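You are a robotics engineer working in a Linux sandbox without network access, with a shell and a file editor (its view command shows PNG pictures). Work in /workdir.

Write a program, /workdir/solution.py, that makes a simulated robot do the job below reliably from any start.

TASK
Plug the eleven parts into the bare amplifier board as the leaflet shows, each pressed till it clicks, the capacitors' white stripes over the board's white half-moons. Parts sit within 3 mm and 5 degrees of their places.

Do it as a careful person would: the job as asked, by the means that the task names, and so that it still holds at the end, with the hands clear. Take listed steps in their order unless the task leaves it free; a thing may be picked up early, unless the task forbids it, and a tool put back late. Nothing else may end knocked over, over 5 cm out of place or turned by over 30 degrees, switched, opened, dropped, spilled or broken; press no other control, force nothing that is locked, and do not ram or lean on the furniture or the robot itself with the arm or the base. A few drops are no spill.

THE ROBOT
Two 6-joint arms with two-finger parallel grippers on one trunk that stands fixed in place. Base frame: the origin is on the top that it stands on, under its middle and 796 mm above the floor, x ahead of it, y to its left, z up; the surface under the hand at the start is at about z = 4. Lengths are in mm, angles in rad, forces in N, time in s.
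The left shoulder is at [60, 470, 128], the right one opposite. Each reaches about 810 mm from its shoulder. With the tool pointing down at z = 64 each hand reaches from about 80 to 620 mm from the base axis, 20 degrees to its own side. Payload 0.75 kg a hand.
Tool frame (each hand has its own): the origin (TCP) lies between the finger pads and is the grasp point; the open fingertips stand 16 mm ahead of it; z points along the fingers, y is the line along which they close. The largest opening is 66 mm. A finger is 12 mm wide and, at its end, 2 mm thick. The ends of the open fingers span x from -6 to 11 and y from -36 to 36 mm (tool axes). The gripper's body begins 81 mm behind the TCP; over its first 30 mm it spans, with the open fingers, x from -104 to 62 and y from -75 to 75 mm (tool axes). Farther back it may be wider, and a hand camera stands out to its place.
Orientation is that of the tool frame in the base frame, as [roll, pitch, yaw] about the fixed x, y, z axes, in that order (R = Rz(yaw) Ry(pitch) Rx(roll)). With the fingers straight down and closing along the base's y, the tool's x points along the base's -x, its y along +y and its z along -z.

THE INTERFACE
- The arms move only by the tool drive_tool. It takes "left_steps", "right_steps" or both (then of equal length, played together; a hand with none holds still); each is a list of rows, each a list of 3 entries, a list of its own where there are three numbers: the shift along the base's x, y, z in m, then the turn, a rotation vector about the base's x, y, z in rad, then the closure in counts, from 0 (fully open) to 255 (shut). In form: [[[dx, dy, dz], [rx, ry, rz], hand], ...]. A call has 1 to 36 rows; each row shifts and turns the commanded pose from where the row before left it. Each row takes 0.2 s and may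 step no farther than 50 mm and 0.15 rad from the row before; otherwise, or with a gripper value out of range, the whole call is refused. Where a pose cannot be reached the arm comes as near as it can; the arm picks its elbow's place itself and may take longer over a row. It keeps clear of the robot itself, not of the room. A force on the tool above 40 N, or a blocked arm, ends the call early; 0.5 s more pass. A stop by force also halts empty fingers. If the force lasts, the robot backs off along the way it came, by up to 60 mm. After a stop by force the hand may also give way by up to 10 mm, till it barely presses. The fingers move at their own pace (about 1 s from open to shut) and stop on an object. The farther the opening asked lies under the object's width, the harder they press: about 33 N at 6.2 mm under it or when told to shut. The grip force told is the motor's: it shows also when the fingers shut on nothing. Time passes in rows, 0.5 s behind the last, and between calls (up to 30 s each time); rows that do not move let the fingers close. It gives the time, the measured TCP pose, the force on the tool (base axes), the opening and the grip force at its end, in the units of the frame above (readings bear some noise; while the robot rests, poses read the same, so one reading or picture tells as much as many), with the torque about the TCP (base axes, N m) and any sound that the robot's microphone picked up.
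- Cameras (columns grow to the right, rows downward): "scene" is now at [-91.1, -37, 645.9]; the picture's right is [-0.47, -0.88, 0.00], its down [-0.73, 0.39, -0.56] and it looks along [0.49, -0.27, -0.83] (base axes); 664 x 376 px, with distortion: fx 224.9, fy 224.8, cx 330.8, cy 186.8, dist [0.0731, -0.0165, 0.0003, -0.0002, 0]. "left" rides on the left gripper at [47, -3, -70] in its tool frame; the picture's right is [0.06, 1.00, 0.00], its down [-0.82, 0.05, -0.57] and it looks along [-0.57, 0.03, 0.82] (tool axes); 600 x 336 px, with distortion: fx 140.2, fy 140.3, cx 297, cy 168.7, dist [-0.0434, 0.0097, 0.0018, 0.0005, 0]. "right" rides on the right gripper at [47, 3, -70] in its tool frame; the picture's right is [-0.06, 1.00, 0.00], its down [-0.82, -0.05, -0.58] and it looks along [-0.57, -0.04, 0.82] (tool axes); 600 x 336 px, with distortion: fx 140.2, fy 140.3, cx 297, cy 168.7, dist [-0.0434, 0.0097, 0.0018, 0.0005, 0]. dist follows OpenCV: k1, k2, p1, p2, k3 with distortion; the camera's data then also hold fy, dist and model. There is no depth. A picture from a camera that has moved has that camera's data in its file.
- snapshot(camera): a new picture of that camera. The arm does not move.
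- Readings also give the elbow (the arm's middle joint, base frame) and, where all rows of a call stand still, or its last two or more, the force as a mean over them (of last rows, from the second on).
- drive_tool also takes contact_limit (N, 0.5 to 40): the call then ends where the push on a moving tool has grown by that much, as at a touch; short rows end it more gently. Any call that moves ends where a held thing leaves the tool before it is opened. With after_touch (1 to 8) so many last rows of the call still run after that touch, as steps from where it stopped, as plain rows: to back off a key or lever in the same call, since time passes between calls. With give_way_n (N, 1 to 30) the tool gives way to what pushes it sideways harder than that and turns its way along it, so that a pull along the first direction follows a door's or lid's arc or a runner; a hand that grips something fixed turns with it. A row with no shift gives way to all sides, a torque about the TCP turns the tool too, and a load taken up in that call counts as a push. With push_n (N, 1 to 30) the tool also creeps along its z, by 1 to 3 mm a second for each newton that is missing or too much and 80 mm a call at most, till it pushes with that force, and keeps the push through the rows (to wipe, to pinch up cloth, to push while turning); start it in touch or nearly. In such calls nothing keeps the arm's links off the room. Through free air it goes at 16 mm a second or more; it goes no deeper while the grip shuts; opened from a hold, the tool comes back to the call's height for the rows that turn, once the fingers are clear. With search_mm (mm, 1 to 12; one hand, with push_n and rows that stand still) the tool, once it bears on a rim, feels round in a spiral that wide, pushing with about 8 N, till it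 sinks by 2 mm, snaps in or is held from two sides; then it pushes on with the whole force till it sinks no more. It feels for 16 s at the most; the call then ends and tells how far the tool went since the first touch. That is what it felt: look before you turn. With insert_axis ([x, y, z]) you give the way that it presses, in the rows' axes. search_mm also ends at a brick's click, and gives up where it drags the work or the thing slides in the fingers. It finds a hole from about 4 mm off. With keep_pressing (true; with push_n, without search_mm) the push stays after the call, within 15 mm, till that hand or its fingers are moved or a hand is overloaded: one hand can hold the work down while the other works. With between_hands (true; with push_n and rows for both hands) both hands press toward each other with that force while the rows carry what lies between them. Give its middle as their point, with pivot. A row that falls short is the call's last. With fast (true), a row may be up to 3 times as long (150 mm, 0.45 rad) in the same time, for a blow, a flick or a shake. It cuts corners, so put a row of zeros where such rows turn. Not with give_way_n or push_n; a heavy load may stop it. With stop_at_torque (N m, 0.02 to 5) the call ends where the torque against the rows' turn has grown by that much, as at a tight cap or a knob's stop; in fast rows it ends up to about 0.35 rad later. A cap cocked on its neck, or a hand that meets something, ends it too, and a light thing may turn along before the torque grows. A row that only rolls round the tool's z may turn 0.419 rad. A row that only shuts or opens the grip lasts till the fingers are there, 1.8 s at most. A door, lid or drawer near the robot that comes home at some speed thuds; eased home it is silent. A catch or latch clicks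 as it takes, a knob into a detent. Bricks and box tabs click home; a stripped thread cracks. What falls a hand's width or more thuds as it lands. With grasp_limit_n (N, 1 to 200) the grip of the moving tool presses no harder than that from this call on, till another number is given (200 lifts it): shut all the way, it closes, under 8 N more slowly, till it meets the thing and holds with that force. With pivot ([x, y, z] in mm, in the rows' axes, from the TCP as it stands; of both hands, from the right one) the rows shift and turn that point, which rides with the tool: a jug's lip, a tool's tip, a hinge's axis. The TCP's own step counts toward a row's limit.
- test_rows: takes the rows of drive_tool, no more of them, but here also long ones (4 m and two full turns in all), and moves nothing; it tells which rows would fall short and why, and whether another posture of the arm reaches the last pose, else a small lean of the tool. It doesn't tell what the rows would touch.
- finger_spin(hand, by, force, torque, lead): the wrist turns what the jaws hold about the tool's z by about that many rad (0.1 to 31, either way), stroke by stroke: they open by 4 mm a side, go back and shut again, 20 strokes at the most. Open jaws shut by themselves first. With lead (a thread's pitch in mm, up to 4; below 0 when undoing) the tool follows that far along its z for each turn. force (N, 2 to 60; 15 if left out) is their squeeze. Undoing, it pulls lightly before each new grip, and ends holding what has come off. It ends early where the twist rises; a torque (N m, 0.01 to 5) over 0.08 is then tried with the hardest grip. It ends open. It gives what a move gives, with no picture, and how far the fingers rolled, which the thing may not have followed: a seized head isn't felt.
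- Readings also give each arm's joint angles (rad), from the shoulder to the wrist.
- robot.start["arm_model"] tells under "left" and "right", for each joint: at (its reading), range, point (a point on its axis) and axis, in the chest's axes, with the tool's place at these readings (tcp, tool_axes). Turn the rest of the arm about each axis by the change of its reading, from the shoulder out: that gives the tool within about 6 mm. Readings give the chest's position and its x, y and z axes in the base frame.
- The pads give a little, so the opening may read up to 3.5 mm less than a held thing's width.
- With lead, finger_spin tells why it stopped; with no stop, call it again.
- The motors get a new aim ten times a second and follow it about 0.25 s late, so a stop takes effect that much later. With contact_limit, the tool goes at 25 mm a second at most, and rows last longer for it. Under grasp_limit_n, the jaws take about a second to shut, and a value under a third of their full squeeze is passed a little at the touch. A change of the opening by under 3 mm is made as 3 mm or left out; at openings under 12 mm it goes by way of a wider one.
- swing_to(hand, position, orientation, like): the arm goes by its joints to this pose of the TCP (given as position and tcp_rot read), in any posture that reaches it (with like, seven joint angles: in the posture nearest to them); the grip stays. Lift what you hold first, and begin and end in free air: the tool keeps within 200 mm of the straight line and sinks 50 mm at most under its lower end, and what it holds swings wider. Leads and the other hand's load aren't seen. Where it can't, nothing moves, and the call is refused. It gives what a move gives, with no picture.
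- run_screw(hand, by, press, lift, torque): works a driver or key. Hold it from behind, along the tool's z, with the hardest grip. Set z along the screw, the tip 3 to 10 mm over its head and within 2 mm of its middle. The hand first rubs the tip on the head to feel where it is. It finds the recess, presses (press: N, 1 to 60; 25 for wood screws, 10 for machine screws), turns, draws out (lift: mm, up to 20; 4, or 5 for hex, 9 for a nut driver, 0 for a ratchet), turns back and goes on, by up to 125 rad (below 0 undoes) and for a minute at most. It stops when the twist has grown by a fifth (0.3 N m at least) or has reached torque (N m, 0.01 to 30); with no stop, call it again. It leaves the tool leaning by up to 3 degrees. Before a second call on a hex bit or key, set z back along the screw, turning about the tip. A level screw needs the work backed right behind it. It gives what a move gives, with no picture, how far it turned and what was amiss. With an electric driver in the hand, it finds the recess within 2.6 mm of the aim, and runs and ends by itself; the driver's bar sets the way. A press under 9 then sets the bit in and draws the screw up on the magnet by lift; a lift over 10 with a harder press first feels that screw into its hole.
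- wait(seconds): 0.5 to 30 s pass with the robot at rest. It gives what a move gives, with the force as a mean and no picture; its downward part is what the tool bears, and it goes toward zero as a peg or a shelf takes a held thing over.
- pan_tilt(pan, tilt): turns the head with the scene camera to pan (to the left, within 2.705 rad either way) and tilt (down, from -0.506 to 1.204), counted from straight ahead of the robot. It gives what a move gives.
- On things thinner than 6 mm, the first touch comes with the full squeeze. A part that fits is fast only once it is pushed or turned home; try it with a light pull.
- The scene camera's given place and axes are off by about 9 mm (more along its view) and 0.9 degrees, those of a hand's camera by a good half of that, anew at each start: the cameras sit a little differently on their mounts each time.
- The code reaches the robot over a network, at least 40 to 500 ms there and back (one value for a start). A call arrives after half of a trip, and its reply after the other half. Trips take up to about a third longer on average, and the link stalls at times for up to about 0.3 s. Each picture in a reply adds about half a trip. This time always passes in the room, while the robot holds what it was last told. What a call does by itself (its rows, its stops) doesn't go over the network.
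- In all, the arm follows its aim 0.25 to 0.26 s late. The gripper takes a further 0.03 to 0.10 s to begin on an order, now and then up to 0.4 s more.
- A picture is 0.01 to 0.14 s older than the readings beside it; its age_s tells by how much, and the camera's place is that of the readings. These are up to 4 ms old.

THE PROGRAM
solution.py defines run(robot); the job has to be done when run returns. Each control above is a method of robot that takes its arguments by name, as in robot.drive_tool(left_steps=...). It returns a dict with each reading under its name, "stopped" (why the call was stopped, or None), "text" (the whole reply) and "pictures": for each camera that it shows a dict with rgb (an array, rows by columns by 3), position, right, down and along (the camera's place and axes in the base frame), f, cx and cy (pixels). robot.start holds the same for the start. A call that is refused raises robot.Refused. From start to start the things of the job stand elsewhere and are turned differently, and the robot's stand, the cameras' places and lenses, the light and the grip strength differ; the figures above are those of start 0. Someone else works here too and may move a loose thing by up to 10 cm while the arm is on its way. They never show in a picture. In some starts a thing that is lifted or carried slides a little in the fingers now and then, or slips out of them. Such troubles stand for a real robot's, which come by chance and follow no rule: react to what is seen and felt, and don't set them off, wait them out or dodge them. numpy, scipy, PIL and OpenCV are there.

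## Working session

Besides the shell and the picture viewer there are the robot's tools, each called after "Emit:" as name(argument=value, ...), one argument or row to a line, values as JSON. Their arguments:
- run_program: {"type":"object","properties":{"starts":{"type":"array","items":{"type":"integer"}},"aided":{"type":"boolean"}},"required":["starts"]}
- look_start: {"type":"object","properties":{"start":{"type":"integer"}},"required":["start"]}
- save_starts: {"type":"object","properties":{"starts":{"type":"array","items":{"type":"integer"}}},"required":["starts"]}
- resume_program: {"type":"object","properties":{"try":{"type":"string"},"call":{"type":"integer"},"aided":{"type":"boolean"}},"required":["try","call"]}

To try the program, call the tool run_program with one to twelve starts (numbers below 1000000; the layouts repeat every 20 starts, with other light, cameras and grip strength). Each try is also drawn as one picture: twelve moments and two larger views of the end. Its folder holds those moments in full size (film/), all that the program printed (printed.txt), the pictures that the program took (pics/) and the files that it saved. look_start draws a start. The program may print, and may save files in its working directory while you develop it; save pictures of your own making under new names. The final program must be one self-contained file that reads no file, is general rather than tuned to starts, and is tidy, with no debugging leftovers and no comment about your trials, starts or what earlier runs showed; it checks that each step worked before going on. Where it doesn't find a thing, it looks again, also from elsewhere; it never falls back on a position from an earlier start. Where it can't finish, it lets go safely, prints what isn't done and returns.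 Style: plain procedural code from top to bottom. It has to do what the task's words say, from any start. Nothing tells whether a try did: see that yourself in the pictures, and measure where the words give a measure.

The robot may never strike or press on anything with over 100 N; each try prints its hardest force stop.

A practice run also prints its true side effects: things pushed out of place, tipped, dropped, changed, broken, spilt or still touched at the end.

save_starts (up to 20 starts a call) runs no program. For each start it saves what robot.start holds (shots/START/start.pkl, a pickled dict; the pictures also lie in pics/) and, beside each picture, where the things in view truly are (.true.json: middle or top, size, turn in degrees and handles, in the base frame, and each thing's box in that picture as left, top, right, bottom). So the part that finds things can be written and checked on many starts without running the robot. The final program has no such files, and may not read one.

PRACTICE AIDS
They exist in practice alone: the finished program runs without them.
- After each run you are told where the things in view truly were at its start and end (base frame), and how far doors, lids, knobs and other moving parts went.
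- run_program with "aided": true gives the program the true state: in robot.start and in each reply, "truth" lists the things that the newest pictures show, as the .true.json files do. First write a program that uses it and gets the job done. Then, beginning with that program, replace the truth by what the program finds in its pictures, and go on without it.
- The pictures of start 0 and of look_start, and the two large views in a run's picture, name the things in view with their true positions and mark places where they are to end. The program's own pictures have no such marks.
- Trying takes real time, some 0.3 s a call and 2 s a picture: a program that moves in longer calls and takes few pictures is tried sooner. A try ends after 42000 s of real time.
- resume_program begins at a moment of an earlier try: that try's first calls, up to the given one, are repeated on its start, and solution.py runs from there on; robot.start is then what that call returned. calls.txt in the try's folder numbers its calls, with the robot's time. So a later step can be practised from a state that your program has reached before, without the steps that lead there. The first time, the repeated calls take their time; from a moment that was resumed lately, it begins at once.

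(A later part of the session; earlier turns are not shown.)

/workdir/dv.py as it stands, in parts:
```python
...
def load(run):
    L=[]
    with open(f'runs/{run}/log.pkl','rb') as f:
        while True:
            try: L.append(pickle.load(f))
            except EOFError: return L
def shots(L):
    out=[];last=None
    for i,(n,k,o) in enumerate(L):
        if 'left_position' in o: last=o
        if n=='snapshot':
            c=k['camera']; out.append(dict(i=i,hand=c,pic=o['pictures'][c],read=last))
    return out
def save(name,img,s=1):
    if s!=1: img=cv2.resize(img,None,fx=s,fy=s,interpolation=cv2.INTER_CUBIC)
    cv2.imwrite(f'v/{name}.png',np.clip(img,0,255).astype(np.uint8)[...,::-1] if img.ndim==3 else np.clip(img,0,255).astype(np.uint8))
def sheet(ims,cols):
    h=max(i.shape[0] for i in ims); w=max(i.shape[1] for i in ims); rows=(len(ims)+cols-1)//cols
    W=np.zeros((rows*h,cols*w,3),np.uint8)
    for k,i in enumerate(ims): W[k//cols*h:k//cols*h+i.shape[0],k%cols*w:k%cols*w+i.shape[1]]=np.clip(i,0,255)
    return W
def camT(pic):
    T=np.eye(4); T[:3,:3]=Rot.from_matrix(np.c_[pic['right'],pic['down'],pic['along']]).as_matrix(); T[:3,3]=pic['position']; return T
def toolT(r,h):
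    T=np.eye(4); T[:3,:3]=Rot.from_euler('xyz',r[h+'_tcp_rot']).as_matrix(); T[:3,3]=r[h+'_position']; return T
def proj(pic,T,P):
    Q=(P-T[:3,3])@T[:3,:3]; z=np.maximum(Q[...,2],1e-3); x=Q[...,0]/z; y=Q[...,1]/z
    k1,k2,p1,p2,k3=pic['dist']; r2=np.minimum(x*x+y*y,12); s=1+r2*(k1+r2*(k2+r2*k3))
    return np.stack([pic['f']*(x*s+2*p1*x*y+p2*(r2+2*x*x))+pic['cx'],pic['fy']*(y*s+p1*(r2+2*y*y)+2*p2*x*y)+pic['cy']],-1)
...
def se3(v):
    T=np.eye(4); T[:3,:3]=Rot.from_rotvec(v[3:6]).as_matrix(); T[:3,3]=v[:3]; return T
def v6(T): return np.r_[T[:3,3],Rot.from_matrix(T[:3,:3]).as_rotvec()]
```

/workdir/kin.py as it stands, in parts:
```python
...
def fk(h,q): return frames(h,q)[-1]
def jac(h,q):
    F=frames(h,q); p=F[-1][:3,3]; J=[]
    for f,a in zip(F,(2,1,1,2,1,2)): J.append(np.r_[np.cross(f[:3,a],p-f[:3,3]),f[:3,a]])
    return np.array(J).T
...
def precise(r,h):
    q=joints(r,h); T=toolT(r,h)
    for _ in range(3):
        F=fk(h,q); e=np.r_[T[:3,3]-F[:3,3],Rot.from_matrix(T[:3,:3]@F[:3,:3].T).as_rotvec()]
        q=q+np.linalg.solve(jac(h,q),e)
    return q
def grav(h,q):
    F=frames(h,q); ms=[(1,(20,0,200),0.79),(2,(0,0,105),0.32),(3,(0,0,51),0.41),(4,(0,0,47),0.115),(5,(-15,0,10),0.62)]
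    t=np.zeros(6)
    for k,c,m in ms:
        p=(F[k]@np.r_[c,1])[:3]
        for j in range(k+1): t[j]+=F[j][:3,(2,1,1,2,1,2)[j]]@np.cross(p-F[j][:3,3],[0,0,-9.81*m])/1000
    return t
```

View /workdir/v/a.png

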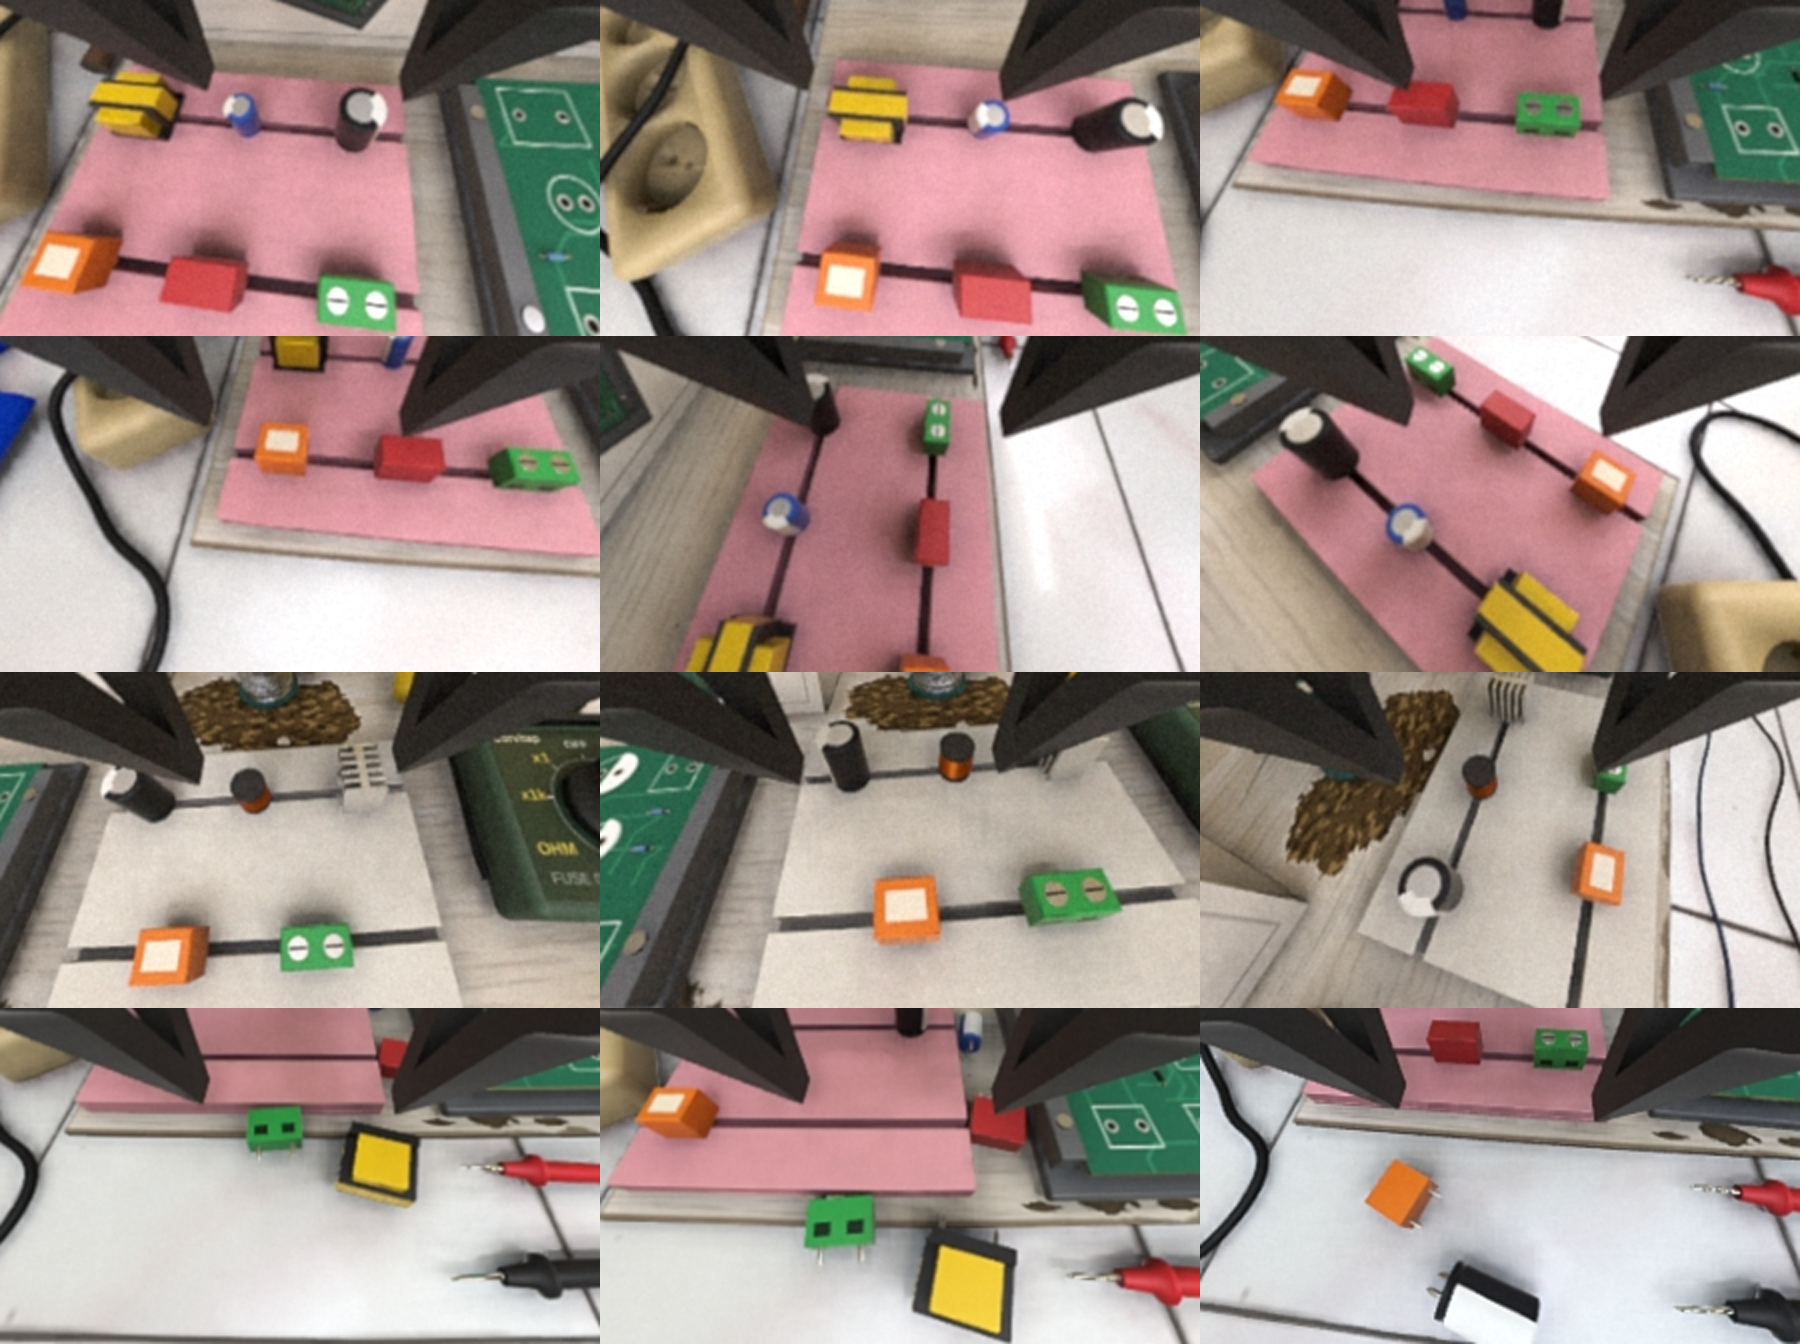

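View /workdir/v/b.png

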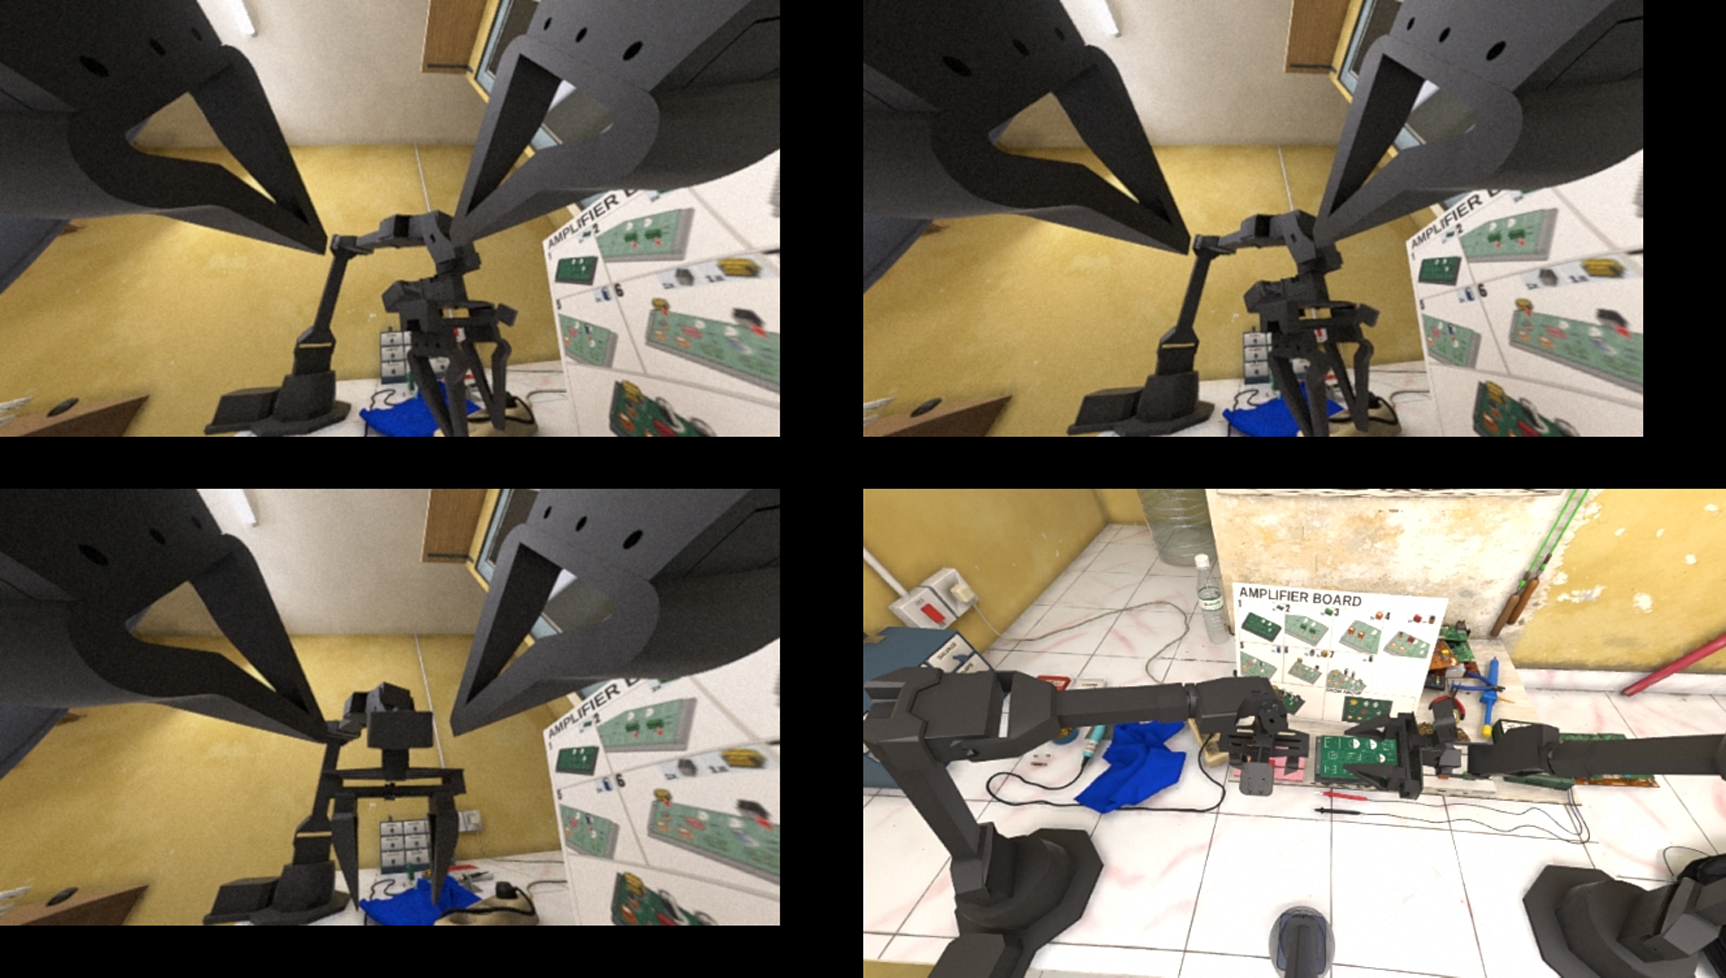

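```bash
cd /workdir; cat >> kin.py <<'E'
def refine(h,q,T):
    for _ in range(8):
        F=fk(h,q); e=np.r_[T[:3,3]-F[:3,3],Rot.from_matrix(T[:3,:3]@F[:3,:3].T).as_rotvec()]
        q=q+np.linalg.solve(jac(h,q),e)
    return q
E
cat > t4.py <<'E'
from kin import *
import sys
for run,h,nmax in (('004_start12','right',22),('005_start4','left',9),('005_start11','left',9)):
    L=load(run); C=toolT(L[0][2],h); qp=precise(L[0][2],h); n=0
    print(run)
    for nm,k,o in L:
        if nm=='drive_tool' and h+'_steps' in k and n<nmax:
            n+=1
            for r in k[h+'_steps']:
                Cp=C.copy(); C[:3,3]+=np.array(r[0])*1000; C[:3,:3]=Rot.from_rotvec(r[1]).as_matrix()@C[:3,:3]
                if np.abs(C-Cp).max()>1e-9: Cl=Cp
            q=precise(o,h); qc=refine(h,q,C); ql=refine(h,qc,Cl)
            tau=jac(h,q).T@np.r_[np.array(o[h+'_force'])/1000,o[h+'_moment']]
            print(np.round((qc-q)*1000,1),np.round((qc-ql)*1000).astype(int),tau,round(grav(h,q)[1],1))
E
python3 t4.py
```

```text
004_start12
[-0.1  1.9 -7.   1.6 -3.4  1.6] [ 29  69 -94  -1  23  30] [-0.18  0.91  2.   -0.05  1.13 -0.01] 6.7
[-0.2  9.8 -2.9  2.   1.8  1.1] [  0  12  60   0 -72   0] [ 0.09 -0.89 -0.87  0.09 -0.15  0.  ] 6.7
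[ 1.7  8.7 -3.7  2.4  3.7  2.5] [ 12   5  51   0 -56  12] [-0.19 -0.7  -0.8  -0.03 -0.13 -0.01] 6.5
[ -5.7  14.  -33.2   2.7  19.1  -4.9] [  -3   84 -126    0   42   -3] [0.22 0.73 2.14 0.22 1.27 0.05] 7.3
[ -4.3 -15.9  -4.5   2.6   4.2  -5.6] [-34 -55  89   0 -34 -34] [ 0.23 -0.38 -2.37  0.1  -1.47  0.03] 6.5
[ -2.5  12.7 -23.4   2.7  10.5   2.2] [ 38  29 -48   0  19  38] [-0.18  0.34  1.88  0.01  1.18  0.02] 6.9
[ -5.7 -14.2  -3.    3.1   2.3  -5.4] [-33 -56  87   0 -32 -33] [-0.2   0.05 -1.71 -0.11 -1.08 -0.  ] 6.0
[ -3.3  12.2 -20.8   5.5  10.2  -6.2] [-12  59 -88  75 107  -6] [ 0.23  0.43  1.84 -0.24  1.09  0.03] 6.9
[ -2.6 -16.7   1.9   5.1  -5.   -4.6] [  39  -18   46 -131  -44  111] [ 0.62 -0.14 -1.58 -0.03 -1.02  0.01] 5.8
[-2.8  6.8 -8.2  2.1 10.2 -7.3] [ -56   14   -2  153   19 -136] [-0.17  0.11 -0.19 -0.07 -0.27 -0.01] 5.7
[ -2.5   9.4 -20.1   5.4   8.    1.7] [  21   76 -106  -55  125    3] [-0.59  0.87  2.12  0.1   1.29 -0.03] 7.6
[ -0.9 -20.3   2.1  -5.   -5.4  -6.5] [ -20  -21   32   47  -43 -127] [-0.29 -0.17 -1.88 -0.12 -1.24  0.02] 6.7
[  1.3 -19.4   0.6 -12.5 -10.7   4. ] [   0    0    0    0    0 -112] [ 0.07  0.4  -0.23 -0.01 -0.34  0.01] 6.7
[ -5.1 -14.3  -6.6  15.7  -8.   -7.5] [  0   0   0   0   0 118] [-0.33  1.12  1.54 -0.07  0.55  0.01] 6.6
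[ -7.9 -14.3   5.7  16.5 -22.   -8.7] [  0   0   0   0   0 112] [-0.35  0.44  0.81 -0.18  0.43 -0.02] 6.5
[-4.9 -7.   0.1  3.8 -2.4 -4.7] [ -21  -22   28    0   -6 -134] [ 0.55 -0.11 -1.75  0.27 -1.01  0.01] 4.6
[ -2.9  14.1 -37.    7.7  17.3   3.1] [  22  124 -228    0  103   22] [-0.24  0.97  2.3  -0.01  1.97 -0.02] 8.5
[  0.1 -10.4  -6.9   8.6   1.7  -1.1] [  5 -78 115   0 -38   5] [ 0.25 -0.09 -1.66  0.13 -1.02  0.02] 5.7
[ -1.6   9.4 -25.5   7.2  11.8   0.9] [  16   74 -124    0   50   16] [ 0.14  0.7   2.09  0.06  1.37 -0.03] 7.4
[-3.1 -4.2  0.9 -0.6 -6.7 -1.1] [ -53  -67   81    3  -60 -108] [-0.16  0.17 -1.22 -0.18 -0.72 -0.04] 3.8
[ -3.6   3.3 -21.   15.8   4.5  -1.8] [  13  131 -236    5  143   86] [-0.58  0.37  1.78  0.08  1.55 -0.01] 7.9
[ -2.8 -16.3  -7.5  10.3   3.   -4.3] [ -60  -18   32   57    3 -156] [-0.05 -0.33 -2.23 -0.05 -1.51  0.02] 6.8
005_start4
[ 3.5 -9.2 -7.4  0.3 -0.3 -0.2] [   3   -3  102    0 -105    2] [-0.05 -0.23 -2.24 -0.08 -1.76 -0.02] 7.4
[  0.9  21.  -30.9   0.5   2.5  -0.8] [ 24  85 -58   0 -27  24] [ 0.04  1.04  2.35 -0.01  1.68 -0.01] 8.0
[  3.9  -2.5 -14.1   2.5  11.1  -3.9] [ 78 -34  68 -54  36  87] [-0.26 -0.77 -2.26 -0.06 -1.64  0.02] 7.6
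[ -0.5   1.3 -26.7   7.6  12.7  -7.3] [-84  -2   9  47 -42 -96] [ 0.2  -0.33 -2.1   0.04 -1.44  0.01] 7.4
[ -4.7   3.4 -15.3   6.6   5.   -6.8] [ 49 -94 153   0 -59  49] [ 0.31 -0.26 -1.7   0.08 -1.07 -0.02] 6.3
[  0.9  26.2 -30.4   0.1  10.6  -0.7] [-74  61 -83   0  22 -74] [ 0.44  0.38  1.63  0.09  0.96 -0.01] 6.8
[ -8.5   0.6   4.8  25.5 -28.4 -11.6] [  5   8 -19   0  11 117] [ 0.06  0.24  1.07  0.    0.82 -0.01] 7.5
[ -1.8 -36.5  39.1   9.9 -59.6  -5.5] [  6 -12  20   0  -8 122] [-0.14  0.41 -1.6  -0.09 -1.38 -0.04] 7.0
[  14.3  -29.7   28.5  -26.9  -44.2 1246.7] [  0   0   0   0   0 119] [-0.03 -0.19 -2.29 -0.02 -1.59 -0.02] 6.9
005_start11
[ 0.7 12.5 -1.6 -1.9 -1.5 -2.7] [ -7  47  20   0 -73  -9] [ 0.32 -1.11 -0.85  0.12 -0.08 -0.01] 7.3
[  1.4  18.  -26.2  -0.7   4.2   0.9] [ 24  85 -58   0 -27  24] [-0.34  0.27  1.49 -0.06  1.29 -0.  ] 8.0
[ 9.3 -7.2 -5.3  1.9 12.  -4.9] [ 78 -34  68 -54  36  87] [-0.33 -0.68 -1.91 -0.09 -1.38  0.02] 7.6
[  2.2 -12.7  -5.1   4.6  -1.2  -0.8] [-84  -2   9  47 -42 -96] [-0.06 -0.11 -1.5  -0.06 -1.07 -0.03] 7.4
[ -4.6  -2.4 -16.    6.3   2.9  -1.6] [ 49 -94 153   0 -59  49] [ 0.25 -0.29 -1.97  0.11 -1.17  0.02] 6.3
[  1.9  20.5 -30.3   2.8  12.5  -0.8] [-74  61 -83   0  22 -74] [ 0.04  0.22  1.45 -0.08  0.85 -0.04] 6.8
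[ -9.4  -3.1   6.1  22.1 -23.8 -12.8] [  5   8 -19   0  11 117] [0.05 0.27 1.66 0.08 1.16 0.02] 7.5
[ -4.  -40.2  40.1  11.2 -56.   -2.1] [  6 -12  20   0  -8 122] [ 0.34  0.07 -1.8   0.05 -1.37 -0.05] 7.0
[  11.1  -32.6   28.1  -21.6  -43.4 1243.1] [  0   0   0   0   0 119] [ 0.02  0.   -1.87 -0.06 -1.36 -0.01] 6.9
```

```bash
cd /workdir; cat > t4.py <<'E'
from kin import *
import sys
for run,h,nmax in (('004_start12','right',24),('005_start4','left',8)):
    L=load(run); C=toolT(L[0][2],h); n=0; Tp=C.copy(); t=0
    print(run)
    for nm,k,o in L:
        if nm=='drive_tool' and h+'_steps' in k and n<nmax:
            n+=1; C0=C.copy(); C2=Tp.copy()
            for r in k[h+'_steps']:
                for A in (C,C2): A[:3,3]+=np.array(r[0])*1000; A[:3,:3]=Rot.from_rotvec(r[1]).as_matrix()@A[:3,:3]
            T=toolT(o,h); q=precise(o,h); qc=refine(h,q,C); qc2=refine(h,q,C2)
            print(len(k[h+'_steps']),round(o['clock']-t,1),np.round(C[:3,3]-C0[:3,3]),np.round(T[:3,3]-C[:3,3],1),np.round(np.degrees(Rot.from_matrix(T[:3,:3]@C[:3,:3].T).as_rotvec()),1),'| from meas',np.round((qc2-q)*1000,1),np.round((q-precise(pl,h))*1000).astype(int) if n>1 else '')
            Tp=T; pl=o
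        t=o.get('clock',t)
E
python3 t4.py
```

```text
004_start12
8 2.2 [  8. 134. -20.] [-1.1 -1.8 -1.2] [-0.4  0.2  0.1] | from meas [-0.1  1.9 -7.   1.6 -3.4  1.6] 
5 1.7 [  0.   0. -70.] [ 0.  -0.5  3.7] [ 0.3 -0.4  0.1] | from meas [-0.1  9.1  2.3  0.4  5.8 -0.1] [   0    8  205    0 -230    0]
5 1.7 [-20.   0. -50.] [ 1.  -0.7  2.9] [ 0.3 -0.4  0.1] | from meas [ 2.  -2.3  0.8 -0.   1.5  2. ] [  33    5  168    0 -172   33]
4 1.6 [ 30.  35. -10.] [-4.7 -2.4 -2.6] [-0.1 -0.1  0.1] | from meas [ -7.3   5.2 -27.9   0.4  14.   -7.4] [   1  159 -210    0   60    1]
5 1.8 [  0. -70.   0.] [-2.1 -0.2 -8.3] [-0.8  0.5 -0. ] | from meas [  1.1 -27.7  24.   -0.2 -12.5  -0.8] [ -96 -148  268    0 -104  -94]
6 1.9 [-40.  70.   0.] [-2.8 -3.1 -0.6] [-0.1 -0.1  0.3] | from meas [  0.9  28.7 -20.9   2.9   8.3   5.9] [ 160   70 -144    0   57  154]
5 1.7 [  0. -70.   0.] [-2.3  0.  -6.8] [-0.8  0.4  0.1] | from meas [ -3.8 -25.8  16.9   0.3  -6.1  -7.9] [ -88 -150  266    0 -100  -83]
6 1.9 [-20.  35.  20.] [-2.6 -2.4 -0.5] [-0.3 -0.3 -0.2] | from meas [  2.   24.7 -16.4   2.6   7.   -8.5] [ -62  187 -334  319  431 -106]
10 2.7 [20.  0. 20.] [-0.3 -0.3 -6.5] [-1.   0.2 -0.1] | from meas [  3.6 -24.5  16.8  -4.6  -6.2  14.7] [ 277 -258  362 -782 -532  535]
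8 2.4 [20.  0.  0.] [-0.8 -0.1  0.7] [ 0.2 -0.3 -0.4] | from meas [  1.4  20.1  -8.8 -11.1   9.   -4.8] [-336  -50   48  859 -157 -753]
10 2.7 [0. 0. 0.] [-1.4 -2.2 -0.6] [-0.3 -0.1  0.4] | from meas [ 0.5  1.1 -8.7  2.1 -1.1  8.2] [ 227  452 -725 -631  934  412]
10 2.7 [0. 0. 0.] [-1.7  0.1 -8.7] [-0.9  1.  -0.4] | from meas [  1.1 -31.   21.1 -11.1 -17.5  -8.1] [ -99 -244  376  243 -481 -859]
9 2.6 [0. 0. 0.] [-2.9 -0.8 -8.7] [-0.9  1.6 -0. ] | from meas [ 10.1  -1.4   2.1 -25.9 -10.   23. ] [  -2   -1    1    7    5 -796]
22 5.2 [0. 0. 0.] [-1.7 -3.4 -8.4] [-1.8  0.3  0.1] | from meas [ -6.5 -33.7  54.4  28.6 -79.  -12.3] [   6   -5    7  -28   -3 2368]
9 2.5 [0. 0. 0.] [-2.2 -2.2 -4.8] [-1.9  0.3  0.2] | from meas [-13.6   1.6   9.8  26.1 -10.5 -18.3] [  3   0 -12  -1  14 787]
16 4.0 [ -10. -145.    0.] [-1.1  0.4 -2.4] [-0.5  0.3  0.1] | from meas [  9.3 -23.8  39.  -25.  -46.9  18.3] [ -236  -357   505    13  -169 -1808]
13 3.3 [  0. 270.   0.] [-1.5 -2.6 -3.2] [-0.5 -0.2  0.3] | from meas [ -0.9  25.7 -50.7   7.9  29.4   3.5] [  381   760 -1210    -4   446   376]
8 2.4 [ -80. -125.    0.] [ 0.6 -2.5 -6.2] [-1.  -0.   0.1] | from meas [  4.1 -12.7   7.8   0.6  -4.9  -0.1] [  21 -563  955   -1 -381   28]
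7 2.2 [  0. 105.   0.] [-0.8 -3.6 -2.8] [-0.4 -0.3  0.2] | from meas [ -2.   17.6 -18.5   0.5  13.   -0.1] [  98  306 -498    1  180   94]
11 2.9 [  50. -200.   10.] [-1.4 -0.1 -1.6] [-0.4  0.4  0. ] | from meas [ -3.1 -11.3  20.2 -13.9 -19.9   6.1] [-268 -662  943 -172 -592 -691]
11 3.0 [  0. 200.  20.] [ 0.1 -3.  -3.3] [-1.  -0.6  0.2] | from meas [ -4.5   1.6 -14.9  25.3   1.3  -2.4] [  310   792 -1223  -181   811  1241]
8 2.3 [  50. -105.  -10.] [-0.3 -1.5 -9.8] [-1.3  0.3  0. ] | from meas [  1.2 -25.6  18.3  -9.3 -18.4  -3. ] [-328 -268  464  350 -249 -832]
4 1.5 [-20.   0. -30.] [ 0.5 -2.2 -9. ] [-1.2  0.3  0.2] | from meas [ 2.8  2.2 -0.7 -1.1  0.1  6.3] [  32  -17  127    2 -112   29]
1 0.8 [1. 0. 0.] [-0.6 -2.2 -8.9] [-1.2  0.3  0.2] | from meas [-1.9  2.2 -3.2 -0.   1.  -1.9] [0 0 0 0 0 0]
005_start4
4 1.6 [  2.   4. -87.] [-2.5  0.4 -6.8] [ 0.8  0.6 -0.2] | from meas [ 3.5 -9.2 -7.4  0.3 -0.3 -0.2] 
3 1.9 [ 40. -10. -55.] [-4.2  4.4  2. ] [ 0.3  0.3 -0.1] | from meas [ -2.5  32.4 -28.4   1.    5.4  -0.6] [ 53 132 -75   0 -67  51]
3 1.8 [10. 70.  0.] [-2.9 -0.5 -5.2] [ 0.1  0.3 -0.3] | from meas [  4.3 -21.4  12.8   3.3  10.8  -1.1] [ 151  -61  144 -121   44  176]
4 2.1 [-70. -70.  -5.] [-3.7  3.5 -7. ] [ 0.4  0.7 -0.3] | from meas [ -4.6   6.2 -17.1   4.3   3.4  -5. ] [-244  -51  102  114 -172 -264]
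3 1.9 [ 0. 75.  0.] [-1.6  3.4 -2.7] [0.1 0.5 0. ] | from meas [-3.7  5.5  6.9 -0.  -6.1  1.6] [  97 -201  320    1 -124   92]
3 1.9 [-40. -65. -10.] [-3.1  4.6  3.7] [-0.3 -0.2 -0.1] | from meas [  4.5  21.3 -12.6  -7.4   3.5   5.1] [-158   90 -132    6   30 -159]
15 4.3 [ 50. -10.  20.] [-3.   3.2  1.8] [0.3 1.9 0.1] | from meas [ -6.1 -22.6  31.9  19.1 -31.7  -6.1] [  86  123 -271  -25  178 1658]
10 3.2 [ 0. 40.  0.] [-2.3  1.3 -5.9] [ 2.3  2.4 -0.1] | from meas [ -6.5 -31.   24.   18.6 -17.2 -15. ] [  40  -77  159   16  -48 1088]
```

```bash
cd /workdir; cat > t4.py <<'E'
from kin import *
from scipy.optimize import least_squares
for run,h,nmax in (('004_start12','right',95),('004_start12','left',18),('005_start11','left',8)):
    L=load(run); T0=toolT(L[0][2],h); q0=precise(L[0][2],h)
    calls=[(k[h+'_steps'],precise(o,h)) for nm,k,o in L if nm=='drive_tool' and h+'_steps' in k][:nmax]
    def seq(off):
        C=T0.copy(); C[:3,3]+=off[:3]; C[:3,:3]=Rot.from_rotvec(off[3:]).as_matrix()@C[:3,:3]; qc=q0; out=[]
        for rows,q in calls:
            a=[]
            for r in rows:
                C[:3,3]+=np.array(r[0])*1000; C[:3,:3]=Rot.from_rotvec(r[1]).as_matrix()@C[:3,:3]
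                F=fk(h,qc); J=jac(h,qc)
                for _ in range(4):
                    F=fk(h,qc); qc=qc+np.linalg.solve(J,np.r_[C[:3,3]-F[:3,3],Rot.from_matrix(C[:3,:3]@F[:3,:3].T).as_rotvec()])
                a.append(qc)
            out.append(np.array(a))
        return out
    S0=seq(np.zeros(6)); sc=np.array([1,1,1,.003,.003,.003]); D=[seq(np.eye(6)[j]*sc) for j in range(6)]
    G=[grav(h,q) for _,q in calls]
    def res(p,show=False):
        r=[]; qm=q0.copy()
        for i,(rows,q) in enumerate(calls):
            a=S0[i]+sum((D[j][i]-S0[i])*p[j] for j in range(6))+p[12:18]*G[i]/1000
            for qc in a: qm=np.clip(qm,qc-p[6:12]/1000,qc+p[6:12]/1000)
            r.append((q-qm)*1000)
            if show and len(rows)>1: print(np.round((a[-1]-q)*1000,1),np.round(r[-1],1))
            qm=q.copy()
        return np.r_[np.ravel(r),p[12:18]*0.05,p[:6]*0.05]
    p=least_squares(res,np.r_[np.zeros(6),2,8,5,3,3,3,np.zeros(6)],loss='soft_l1').x
    print(run,h,'off',p[:6],'band',p[6:12],'sag',p[12:],L[0][2][h+'_tcp_rot']); res(p,True)
E
python3 t4.py
```

```text
004_start12 right off [-0.61 -0.37  6.01  3.55 -4.25 -0.2 ] band [ 3.17 14.15  9.02  3.89  3.83  4.27] sag [ -0.     3.14   1.58 -10.48   1.03 -46.04] [-3.135, -0.013, -3.136]
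[ 1.9  8.3  1.2 -2.6 -7.6  3.9] [  1.3   5.9 -10.2  -1.3  11.4   0.4]
[ 1.8 13.2 10.  -2.2 -4.1  4.2] [ 0.1  1.  -1.  -0.4  0.3  0.1]
[ 4.  10.  11.2 -2.5 -2.8  6.7] [-0.9  4.1 -2.2 -0.4 -1.  -2.5]
[ -3.6  17.3 -14.3  -2.1   9.3  -1.2] [ 0.8 -3.1  5.3 -0.2 -5.5  0.8]
[ -2.8 -15.3  10.9  -0.6  -2.6  -2.6] [-0.4  1.1 -1.9  0.1 -1.3 -1.6]
[ 0.3 15.2 -6.9 -3.3  2.7  7.1] [ 2.9 -1.1 -2.1 -0.1  1.1 -2.9]
[ -3.4 -15.2  10.7  -1.4  -2.7  -1. ] [ 0.3  1.1 -1.6 -0.5 -1.1 -3.3]
[-2.2 13.6 -5.7  5.6  3.  -1.4] [-1.   0.6 -3.3 -1.8  0.8 -2.8]
[  1.3 -15.2  13.9  -7.6  -7.7   0.5] [ 1.9  1.  -4.9  3.7  3.8  3.8]
[-1.3  6.4  4.9  2.2  3.2 -3.3] [-1.9 -0.6  2.9  1.7  0.7 -1. ]
[ 0.3 13.8 -3.4 -1.7  0.3  3.6] [ 2.9  0.3 -5.7 -2.2  3.5  0.6]
[ -4.2 -15.9  13.4   4.   -8.4 -11.5] [ 1.   1.7 -4.4 -0.1  4.6  7.2]
[-5.1 -8.2  0.9  4.9  0.6 -6.1] [ 2.   0.3 -1.7 -1.   3.2  1.8]
[ 1.6 -6.8 -1.1  0.2 -3.9  3.4] [ 1.6 -2.1  1.8 -4.1  7.8  0.9]
[-0.3  1.4 -2.1 -0.9 -0.5  3.5] [ 2.8 -0.  -6.9 -0.8  4.3  0.7]
[ -4.7 -12.5   8.7   3.4  -2.4  -4.1] [ 1.5 -1.6  0.4  0.5 -1.4 -0.2]
[-0.  17.8 -8.5  0.7  2.   6. ] [ 3.2 -3.6 -0.5 -3.9  1.8 -1.7]
[  4.2 -10.1   2.9   1.   -0.4   5.7] [-1.  -4.   6.1 -0.9 -3.4 -1.4]
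[  2.3  15.6 -10.9  -1.7   5.3   6.5] [ 0.8 -1.4  1.9  1.4 -1.5 -2.2]
[ -5.8 -11.3   8.4   6.7  -6.3 -11. ] [ 2.6 -2.9  0.6 -4.1  2.4  6.7]
[  2.4  17.  -12.9  -2.    6.    0.4] [ 0.8 -2.9  3.9  5.8 -2.1  3.8]
[ -0.8 -12.6   5.3   6.   -3.   -1.1] [-2.3 -1.5  3.8 -2.1  1.3 -3.2]
[  2.5 -14.8   9.    3.7  -3.8   5.3] [ 0.7  0.6  0.  -0.2 -0.  -1.1]
004_start12 left off [-0.77 -0.21  9.64 -6.49 -3.4   0.11] band [ 1.64 14.52  7.33  2.5   2.81  3.6 ] sag [-0.    2.21  3.67 11.8  11.57 -4.13] [3.128, -0.007, 3.138]
[ 3.  -8.4  8.2 -2.1  0.6  6.3] [-1.4 -6.1 -0.9 -0.4 -0.6 -2.7]
[-2.8 14.  -7.2  1.8  2.3 -2.3] [ 1.1  0.5 -0.2  0.7  0.5 -1.3]
[-2.4 -2.2  6.6 -2.2 -1.3 -1.1] [ 0.8  3.2  0.8  3.9 -1.5 -0.8]
[ -1.4  19.5 -14.7  -0.4   6.1  -3.3] [-0.3 -4.9  7.3 -0.2 -3.3 -0.3]
[-1.7  9.   4.3 -1.7 -2.2  3.6] [ 3.3 -0.1  0.2 -0.1 -0.  -0. ]
[  2.4 -17.7   5.6  -0.2  -1.5  -3.7] [-4.1  5.1 -1.8  2.4  0.3  0. ]
[  1.7 -13.    4.7  -3.   -1.5   3.6] [-0.1 -1.5  2.6  1.3 -1.3 -0. ]
[ 2.3 14.7 -7.7 -2.7  3.3  1.9] [-0.6 -0.2  0.3  0.2 -0.5  1.7]
[-0.4 13.  -1.5 -1.   1.1  1.1] [ 2.   1.5 -5.8 -1.5  1.7  2.5]
[-2.6 16.4 -9.2  2.6  7.7  1.1] [ 0.9 -1.9  1.8 -0.1 -4.9  2.5]
[ -1.9 -13.    0.4  -2.7   0.3  -3.7] [0.2 1.3 2.  5.2 2.1 0.1]
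[-0.1 14.6  8.9  2.1 -3.1  6.3] [-1.5 -0.1 -1.6  0.4  0.3 -2.7]
[ -0.3 -17.   10.8  -1.1  -4.3   4.4] [ 1.9  2.4 -3.4 -1.4  1.5 -0.8]
[-1.4 14.1 -3.9  3.5  0.4  2.5] [-0.2  0.4 -3.4 -1.   2.4 -5.5]
[  2.1 -12.3   3.8  -8.3  -2.4   3.8] [-0.5 -2.2  3.5  5.8 -0.4 -0.2]
[ -4.5 -15.3  12.4   4.8  -9.3  -4. ] [ 2.9  0.8 -5.1 -2.3  6.5  0.4]
[ -1.6 -10.1   1.7   4.6   0.5  -4.9] [-0.1 -4.4  5.6 -2.1 -3.3  1.3]
[-1.7 -8.4  0.2  2.7  1.  -4.6] [ 0.1 -1.8  1.5 -0.2 -0.5  1. ]
005_start11 left off [ 1.83 -4.25  5.11 -6.47 -3.68 -0.46] band [ 0.   12.98 10.43  3.35  4.86  0.87] sag [ 0.    0.1   7.72 -0.4   0.85  0.02] [3.127, -0.009, 3.136]
[-0.4 11.7 11.3 -3.9 -7.6 -2.3] [ 0.4  1.3 -0.9  0.5  2.8  1.4]
[  0.4  15.5 -10.5  -3.8  -3.3   1.8] [-0.4 -2.5  0.   0.5 -1.6 -0.9]
[  8.3 -11.4  10.6  -5.    5.6  -5.7] [-8.3 -1.6 -0.2  1.7 -0.8  6.5]
[  1.1 -16.7  11.6   3.5  -9.2  -0.2] [-1.1  3.7 -1.1 -0.2  4.4 -0.7]
[-5.9 -8.2  0.8  2.9 -4.4 -0.2] [ 5.9 -4.8  9.6 -1.6 -0.4  1. ]
[  0.7  15.3 -13.2   3.2   4.4  -0.6] [-0.7 -2.3  2.7  0.2  0.5 -0.2]
[-2.2 11.2 -7.9 -0.8  5.   1. ] [ 2.2  1.8 -2.5 -2.5 -0.1 -0.1]
[ -2.4 -16.5   9.5   1.8  -2.7   3.7] [ 2.4  3.5  0.9  1.6 -2.2 -2.8]
```

```bash
cd /workdir
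python3 - <<'E'
from dv import *
S=shots(load('004_start12'))
ims=[s['pic']['rgb'].astype(np.float32) for s in S[25:40]]
m=np.percentile(ims,70,axis=0)
print(S[40]['read']['left_opening'],S[41]['read']['left_opening'],S[42]['read']['left_opening'])
g=lambda a:255*(np.clip(a,0,255)/255)**0.6
def crop(im,x0,y0,w,h,k):
    o=cv2.resize(g(im[::-1,::-1][y0:y0+h,x0:x0+w]),None,fx=k,fy=k,interpolation=cv2.INTER_CUBIC).clip(0,255).astype(np.uint8)
    for x in range(0,w,20): cv2.putText(o,str(x+x0),(x*k,10),0,0.35,(255,0,0)); cv2.line(o,(x*k+k//2,0),(x*k+k//2,4),(255,0,0))
    for y in range(0,h,20): cv2.putText(o,str(y+y0),(0,y*k+12),0,0.35,(255,0,0)); cv2.line(o,(0,y*k+k//2),(6,y*k+k//2),(255,0,0))
    return o
save('a',sheet([crop(m,0,0,600,210,3),crop(S[40]['pic']['rgb'].astype(np.float32),0,0,600,210,3)],1))
E
```

```text
33.0 0.0 66.0
```

View /workdir/v/a.png

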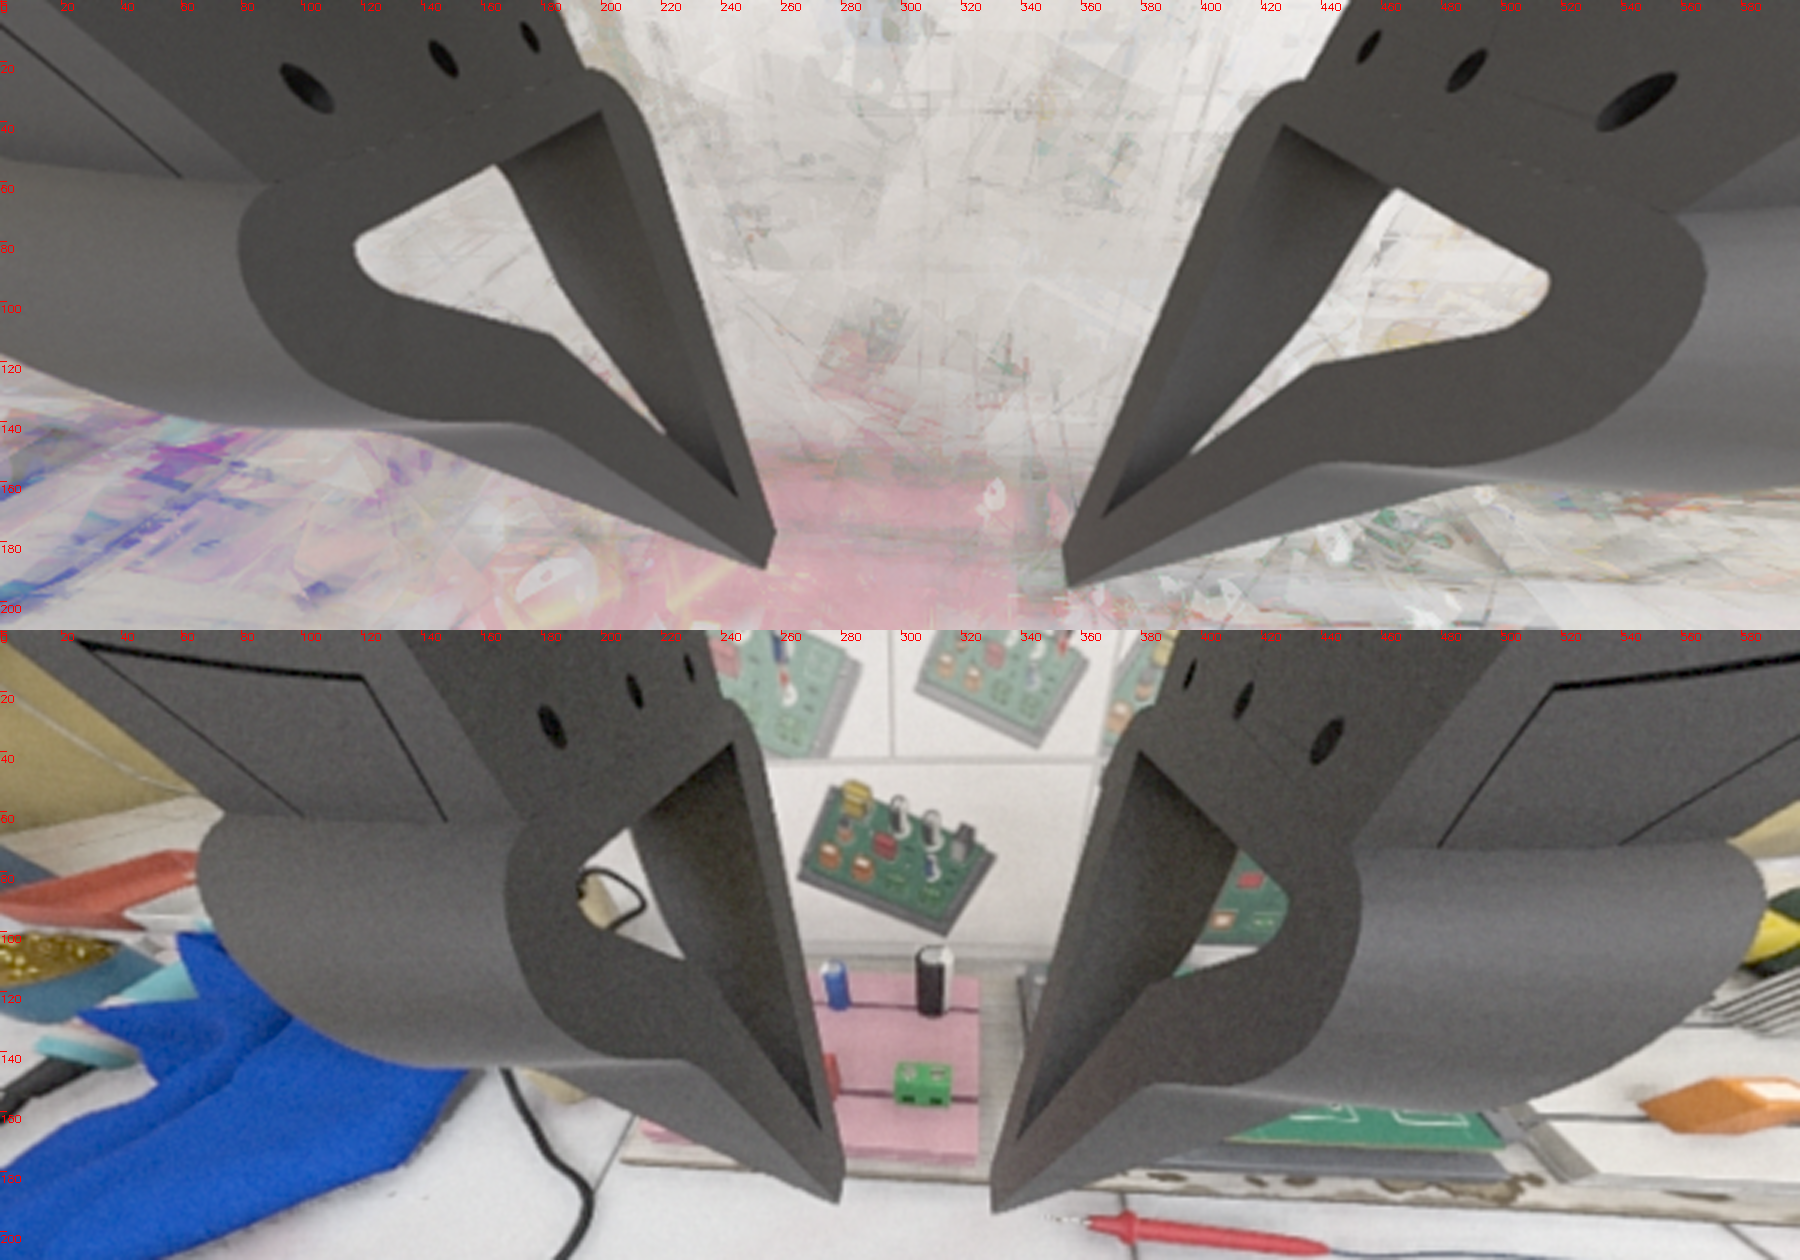

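```bash
cd /workdir; cat > t5.py <<'E'
from brd import *
from scipy.optimize import least_squares
S=shots(load('004_start12')); pic=S[42]['pic']
X0=np.mean([v6(np.linalg.inv(toolT(s['read'],'left'))@camT(s['pic'])) for s in S[25:]],0); X0=se3(X0)
up=lambda x,y:(599-(x-1)/3,335-(y-1)/3)
# left finger in upright picture = +y
obs=[((6,33,16),up(766,569)),((-6,33,16),up(776,532)),((6,-33,16),up(1066,587)),((-6,-33,16),up(1063,547)),
 ((6,16.5,16),up(838,1203-630)),((-6,16.5,16),up(845,1165-630)),((6,-16.5,16),up(992,1213-630)),((-6,-16.5,16),up(991,1173-630))]
pairs=[[(585,68),(1305,80),(722,697-630),(1157,704-630)],[(603,111),(1283,124),(733,741-630),(1139,750-630)],[(738,497),(1103,516),(822,1130-630),(1018,1142-630)],[(308,88),(1637,102),(553,727-630),(1326,742-630)],[(444,59),(1467,71),(634,692-630),(1243,700-630)],[(531,37),(1369,47),(689,666-630),(1189,673-630)],
[(553,336),(1312,366),None,None],[(497,164),(1396,187),(629,826-630),(1238,846-630)],[(400,433),(1490,486),(530,1069-630),(1366,1100-630)],[(270,185),(1675,213),(525,819-630),(1352,848-630)]]
def res(p):
    T=X0@se3(p[:6]); r=[]
    for P,uv in obs: P=np.array(P,float); P[0]=p[6]*np.sign(P[0]); r.append(proj(pic,T,P)-uv)
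    for k,pr in enumerate(pairs):
        x,y,z=p[7+3*k:10+3*k]
        for uv,(s,o) in zip(pr,((1,33),(-1,33),(1,16.5),(-1,16.5))):
            if uv: r.append(proj(pic,T,np.array([x,s*(o+y),z]))-up(*uv))
    return np.r_[np.ravel(r),p[3:6]*30,(p[6]-6)*.3,[p[8+3*k]*2 for k in (0,1,2,3,4,5,6,9)]]
p=least_squares(res,np.r_[np.zeros(6),6,np.tile([0,0,-30],len(pairs))],loss='soft_l1').x
print(p[:3],np.degrees(p[3:6]),p[6]); print(p[7:].reshape(-1,3)); print(res(p))
T=X0@se3(p[:6]); print(T[:3,3])
m=np.percentile([s['pic']['rgb'] for s in S[25:40]],70,axis=0).astype(np.float32); ims=[]
for s in (1,-1):
    Z,X=np.meshgrid(np.arange(-80,25,.15),np.arange(-50,50,.15),indexing='ij'); uv=proj(pic,T,np.stack([X,X*0+33*s,Z],-1)).astype(np.float32)
    o=(255*(cv2.remap(m,uv[...,0],uv[...,1],cv2.INTER_CUBIC).clip(0,255)/255)**.5).astype(np.uint8)
    for a in range(-80,30,10): cv2.line(o,(0,int((a+80)/.15)),(700,int((a+80)/.15)),(255,0,0) if a==0 else (0,160,160))
    for a in range(-50,50,10): cv2.line(o,(int((a+50)/.15),0),(int((a+50)/.15),700),(255,0,0) if a==0 else (0,160,160))
    ims.append(o)
save('a',sheet(ims,2))
E
python3 t5.py
```

```text
[1.92 2.68 4.88] [ 0.17  0.04 -0.01] 4.827865930750425
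[[-20.9    6.87 -58.66]
 [-19.15   6.02 -55.32]
 [  0.43   0.5   -5.29]
 [  8.62   7.35 -61.73]
 [ -3.02   7.16 -61.68]
 [-14.25   6.7  -61.75]
 [ 12.13   0.02 -46.56]
 [-10.28  17.   -50.75]
 [  6.41  42.52 -25.87]
 [ 15.08   7.8  -58.65]]
[ 0.44 -0.08  0.32  0.16 -0.5   0.22  0.62  0.05 -0.27 -0.27 -0.07 -0.16  0.39  0.2   0.75 -0.06  0.21  0.   -1.08  0.39 -1.35 -0.23  1.46 -0.22  0.55 -0.09 -0.52 -0.21 -1.76 -0.01  1.12  0.3   0.68
  0.05 -0.23  0.13 -0.73 -0.5   2.05  0.31 -0.03 -0.51 -0.51  0.07 -1.09 -0.12  0.26  0.38 -0.03 -0.23 -0.86  0.16 -1.73  0.14  0.41 -0.2   0.1   0.04 -0.91  0.48 -1.94 -0.41  0.65 -0.22  0.44 -0.08
  0.4   0.11  0.23 -7.04  0.17 -7.   -1.28  3.45 -1.02  4.75  1.08  0.12  1.01  0.74  9.32  0.47  1.27 -2.72  0.39  0.06 -0.08 -0.06  0.01 -1.28  1.18  1.16  0.09  0.02 -0.   -0.35 13.75 12.04  0.99
 14.69 14.32 13.39  0.03 15.61]
[ 43.    -0.77 -68.18]
```

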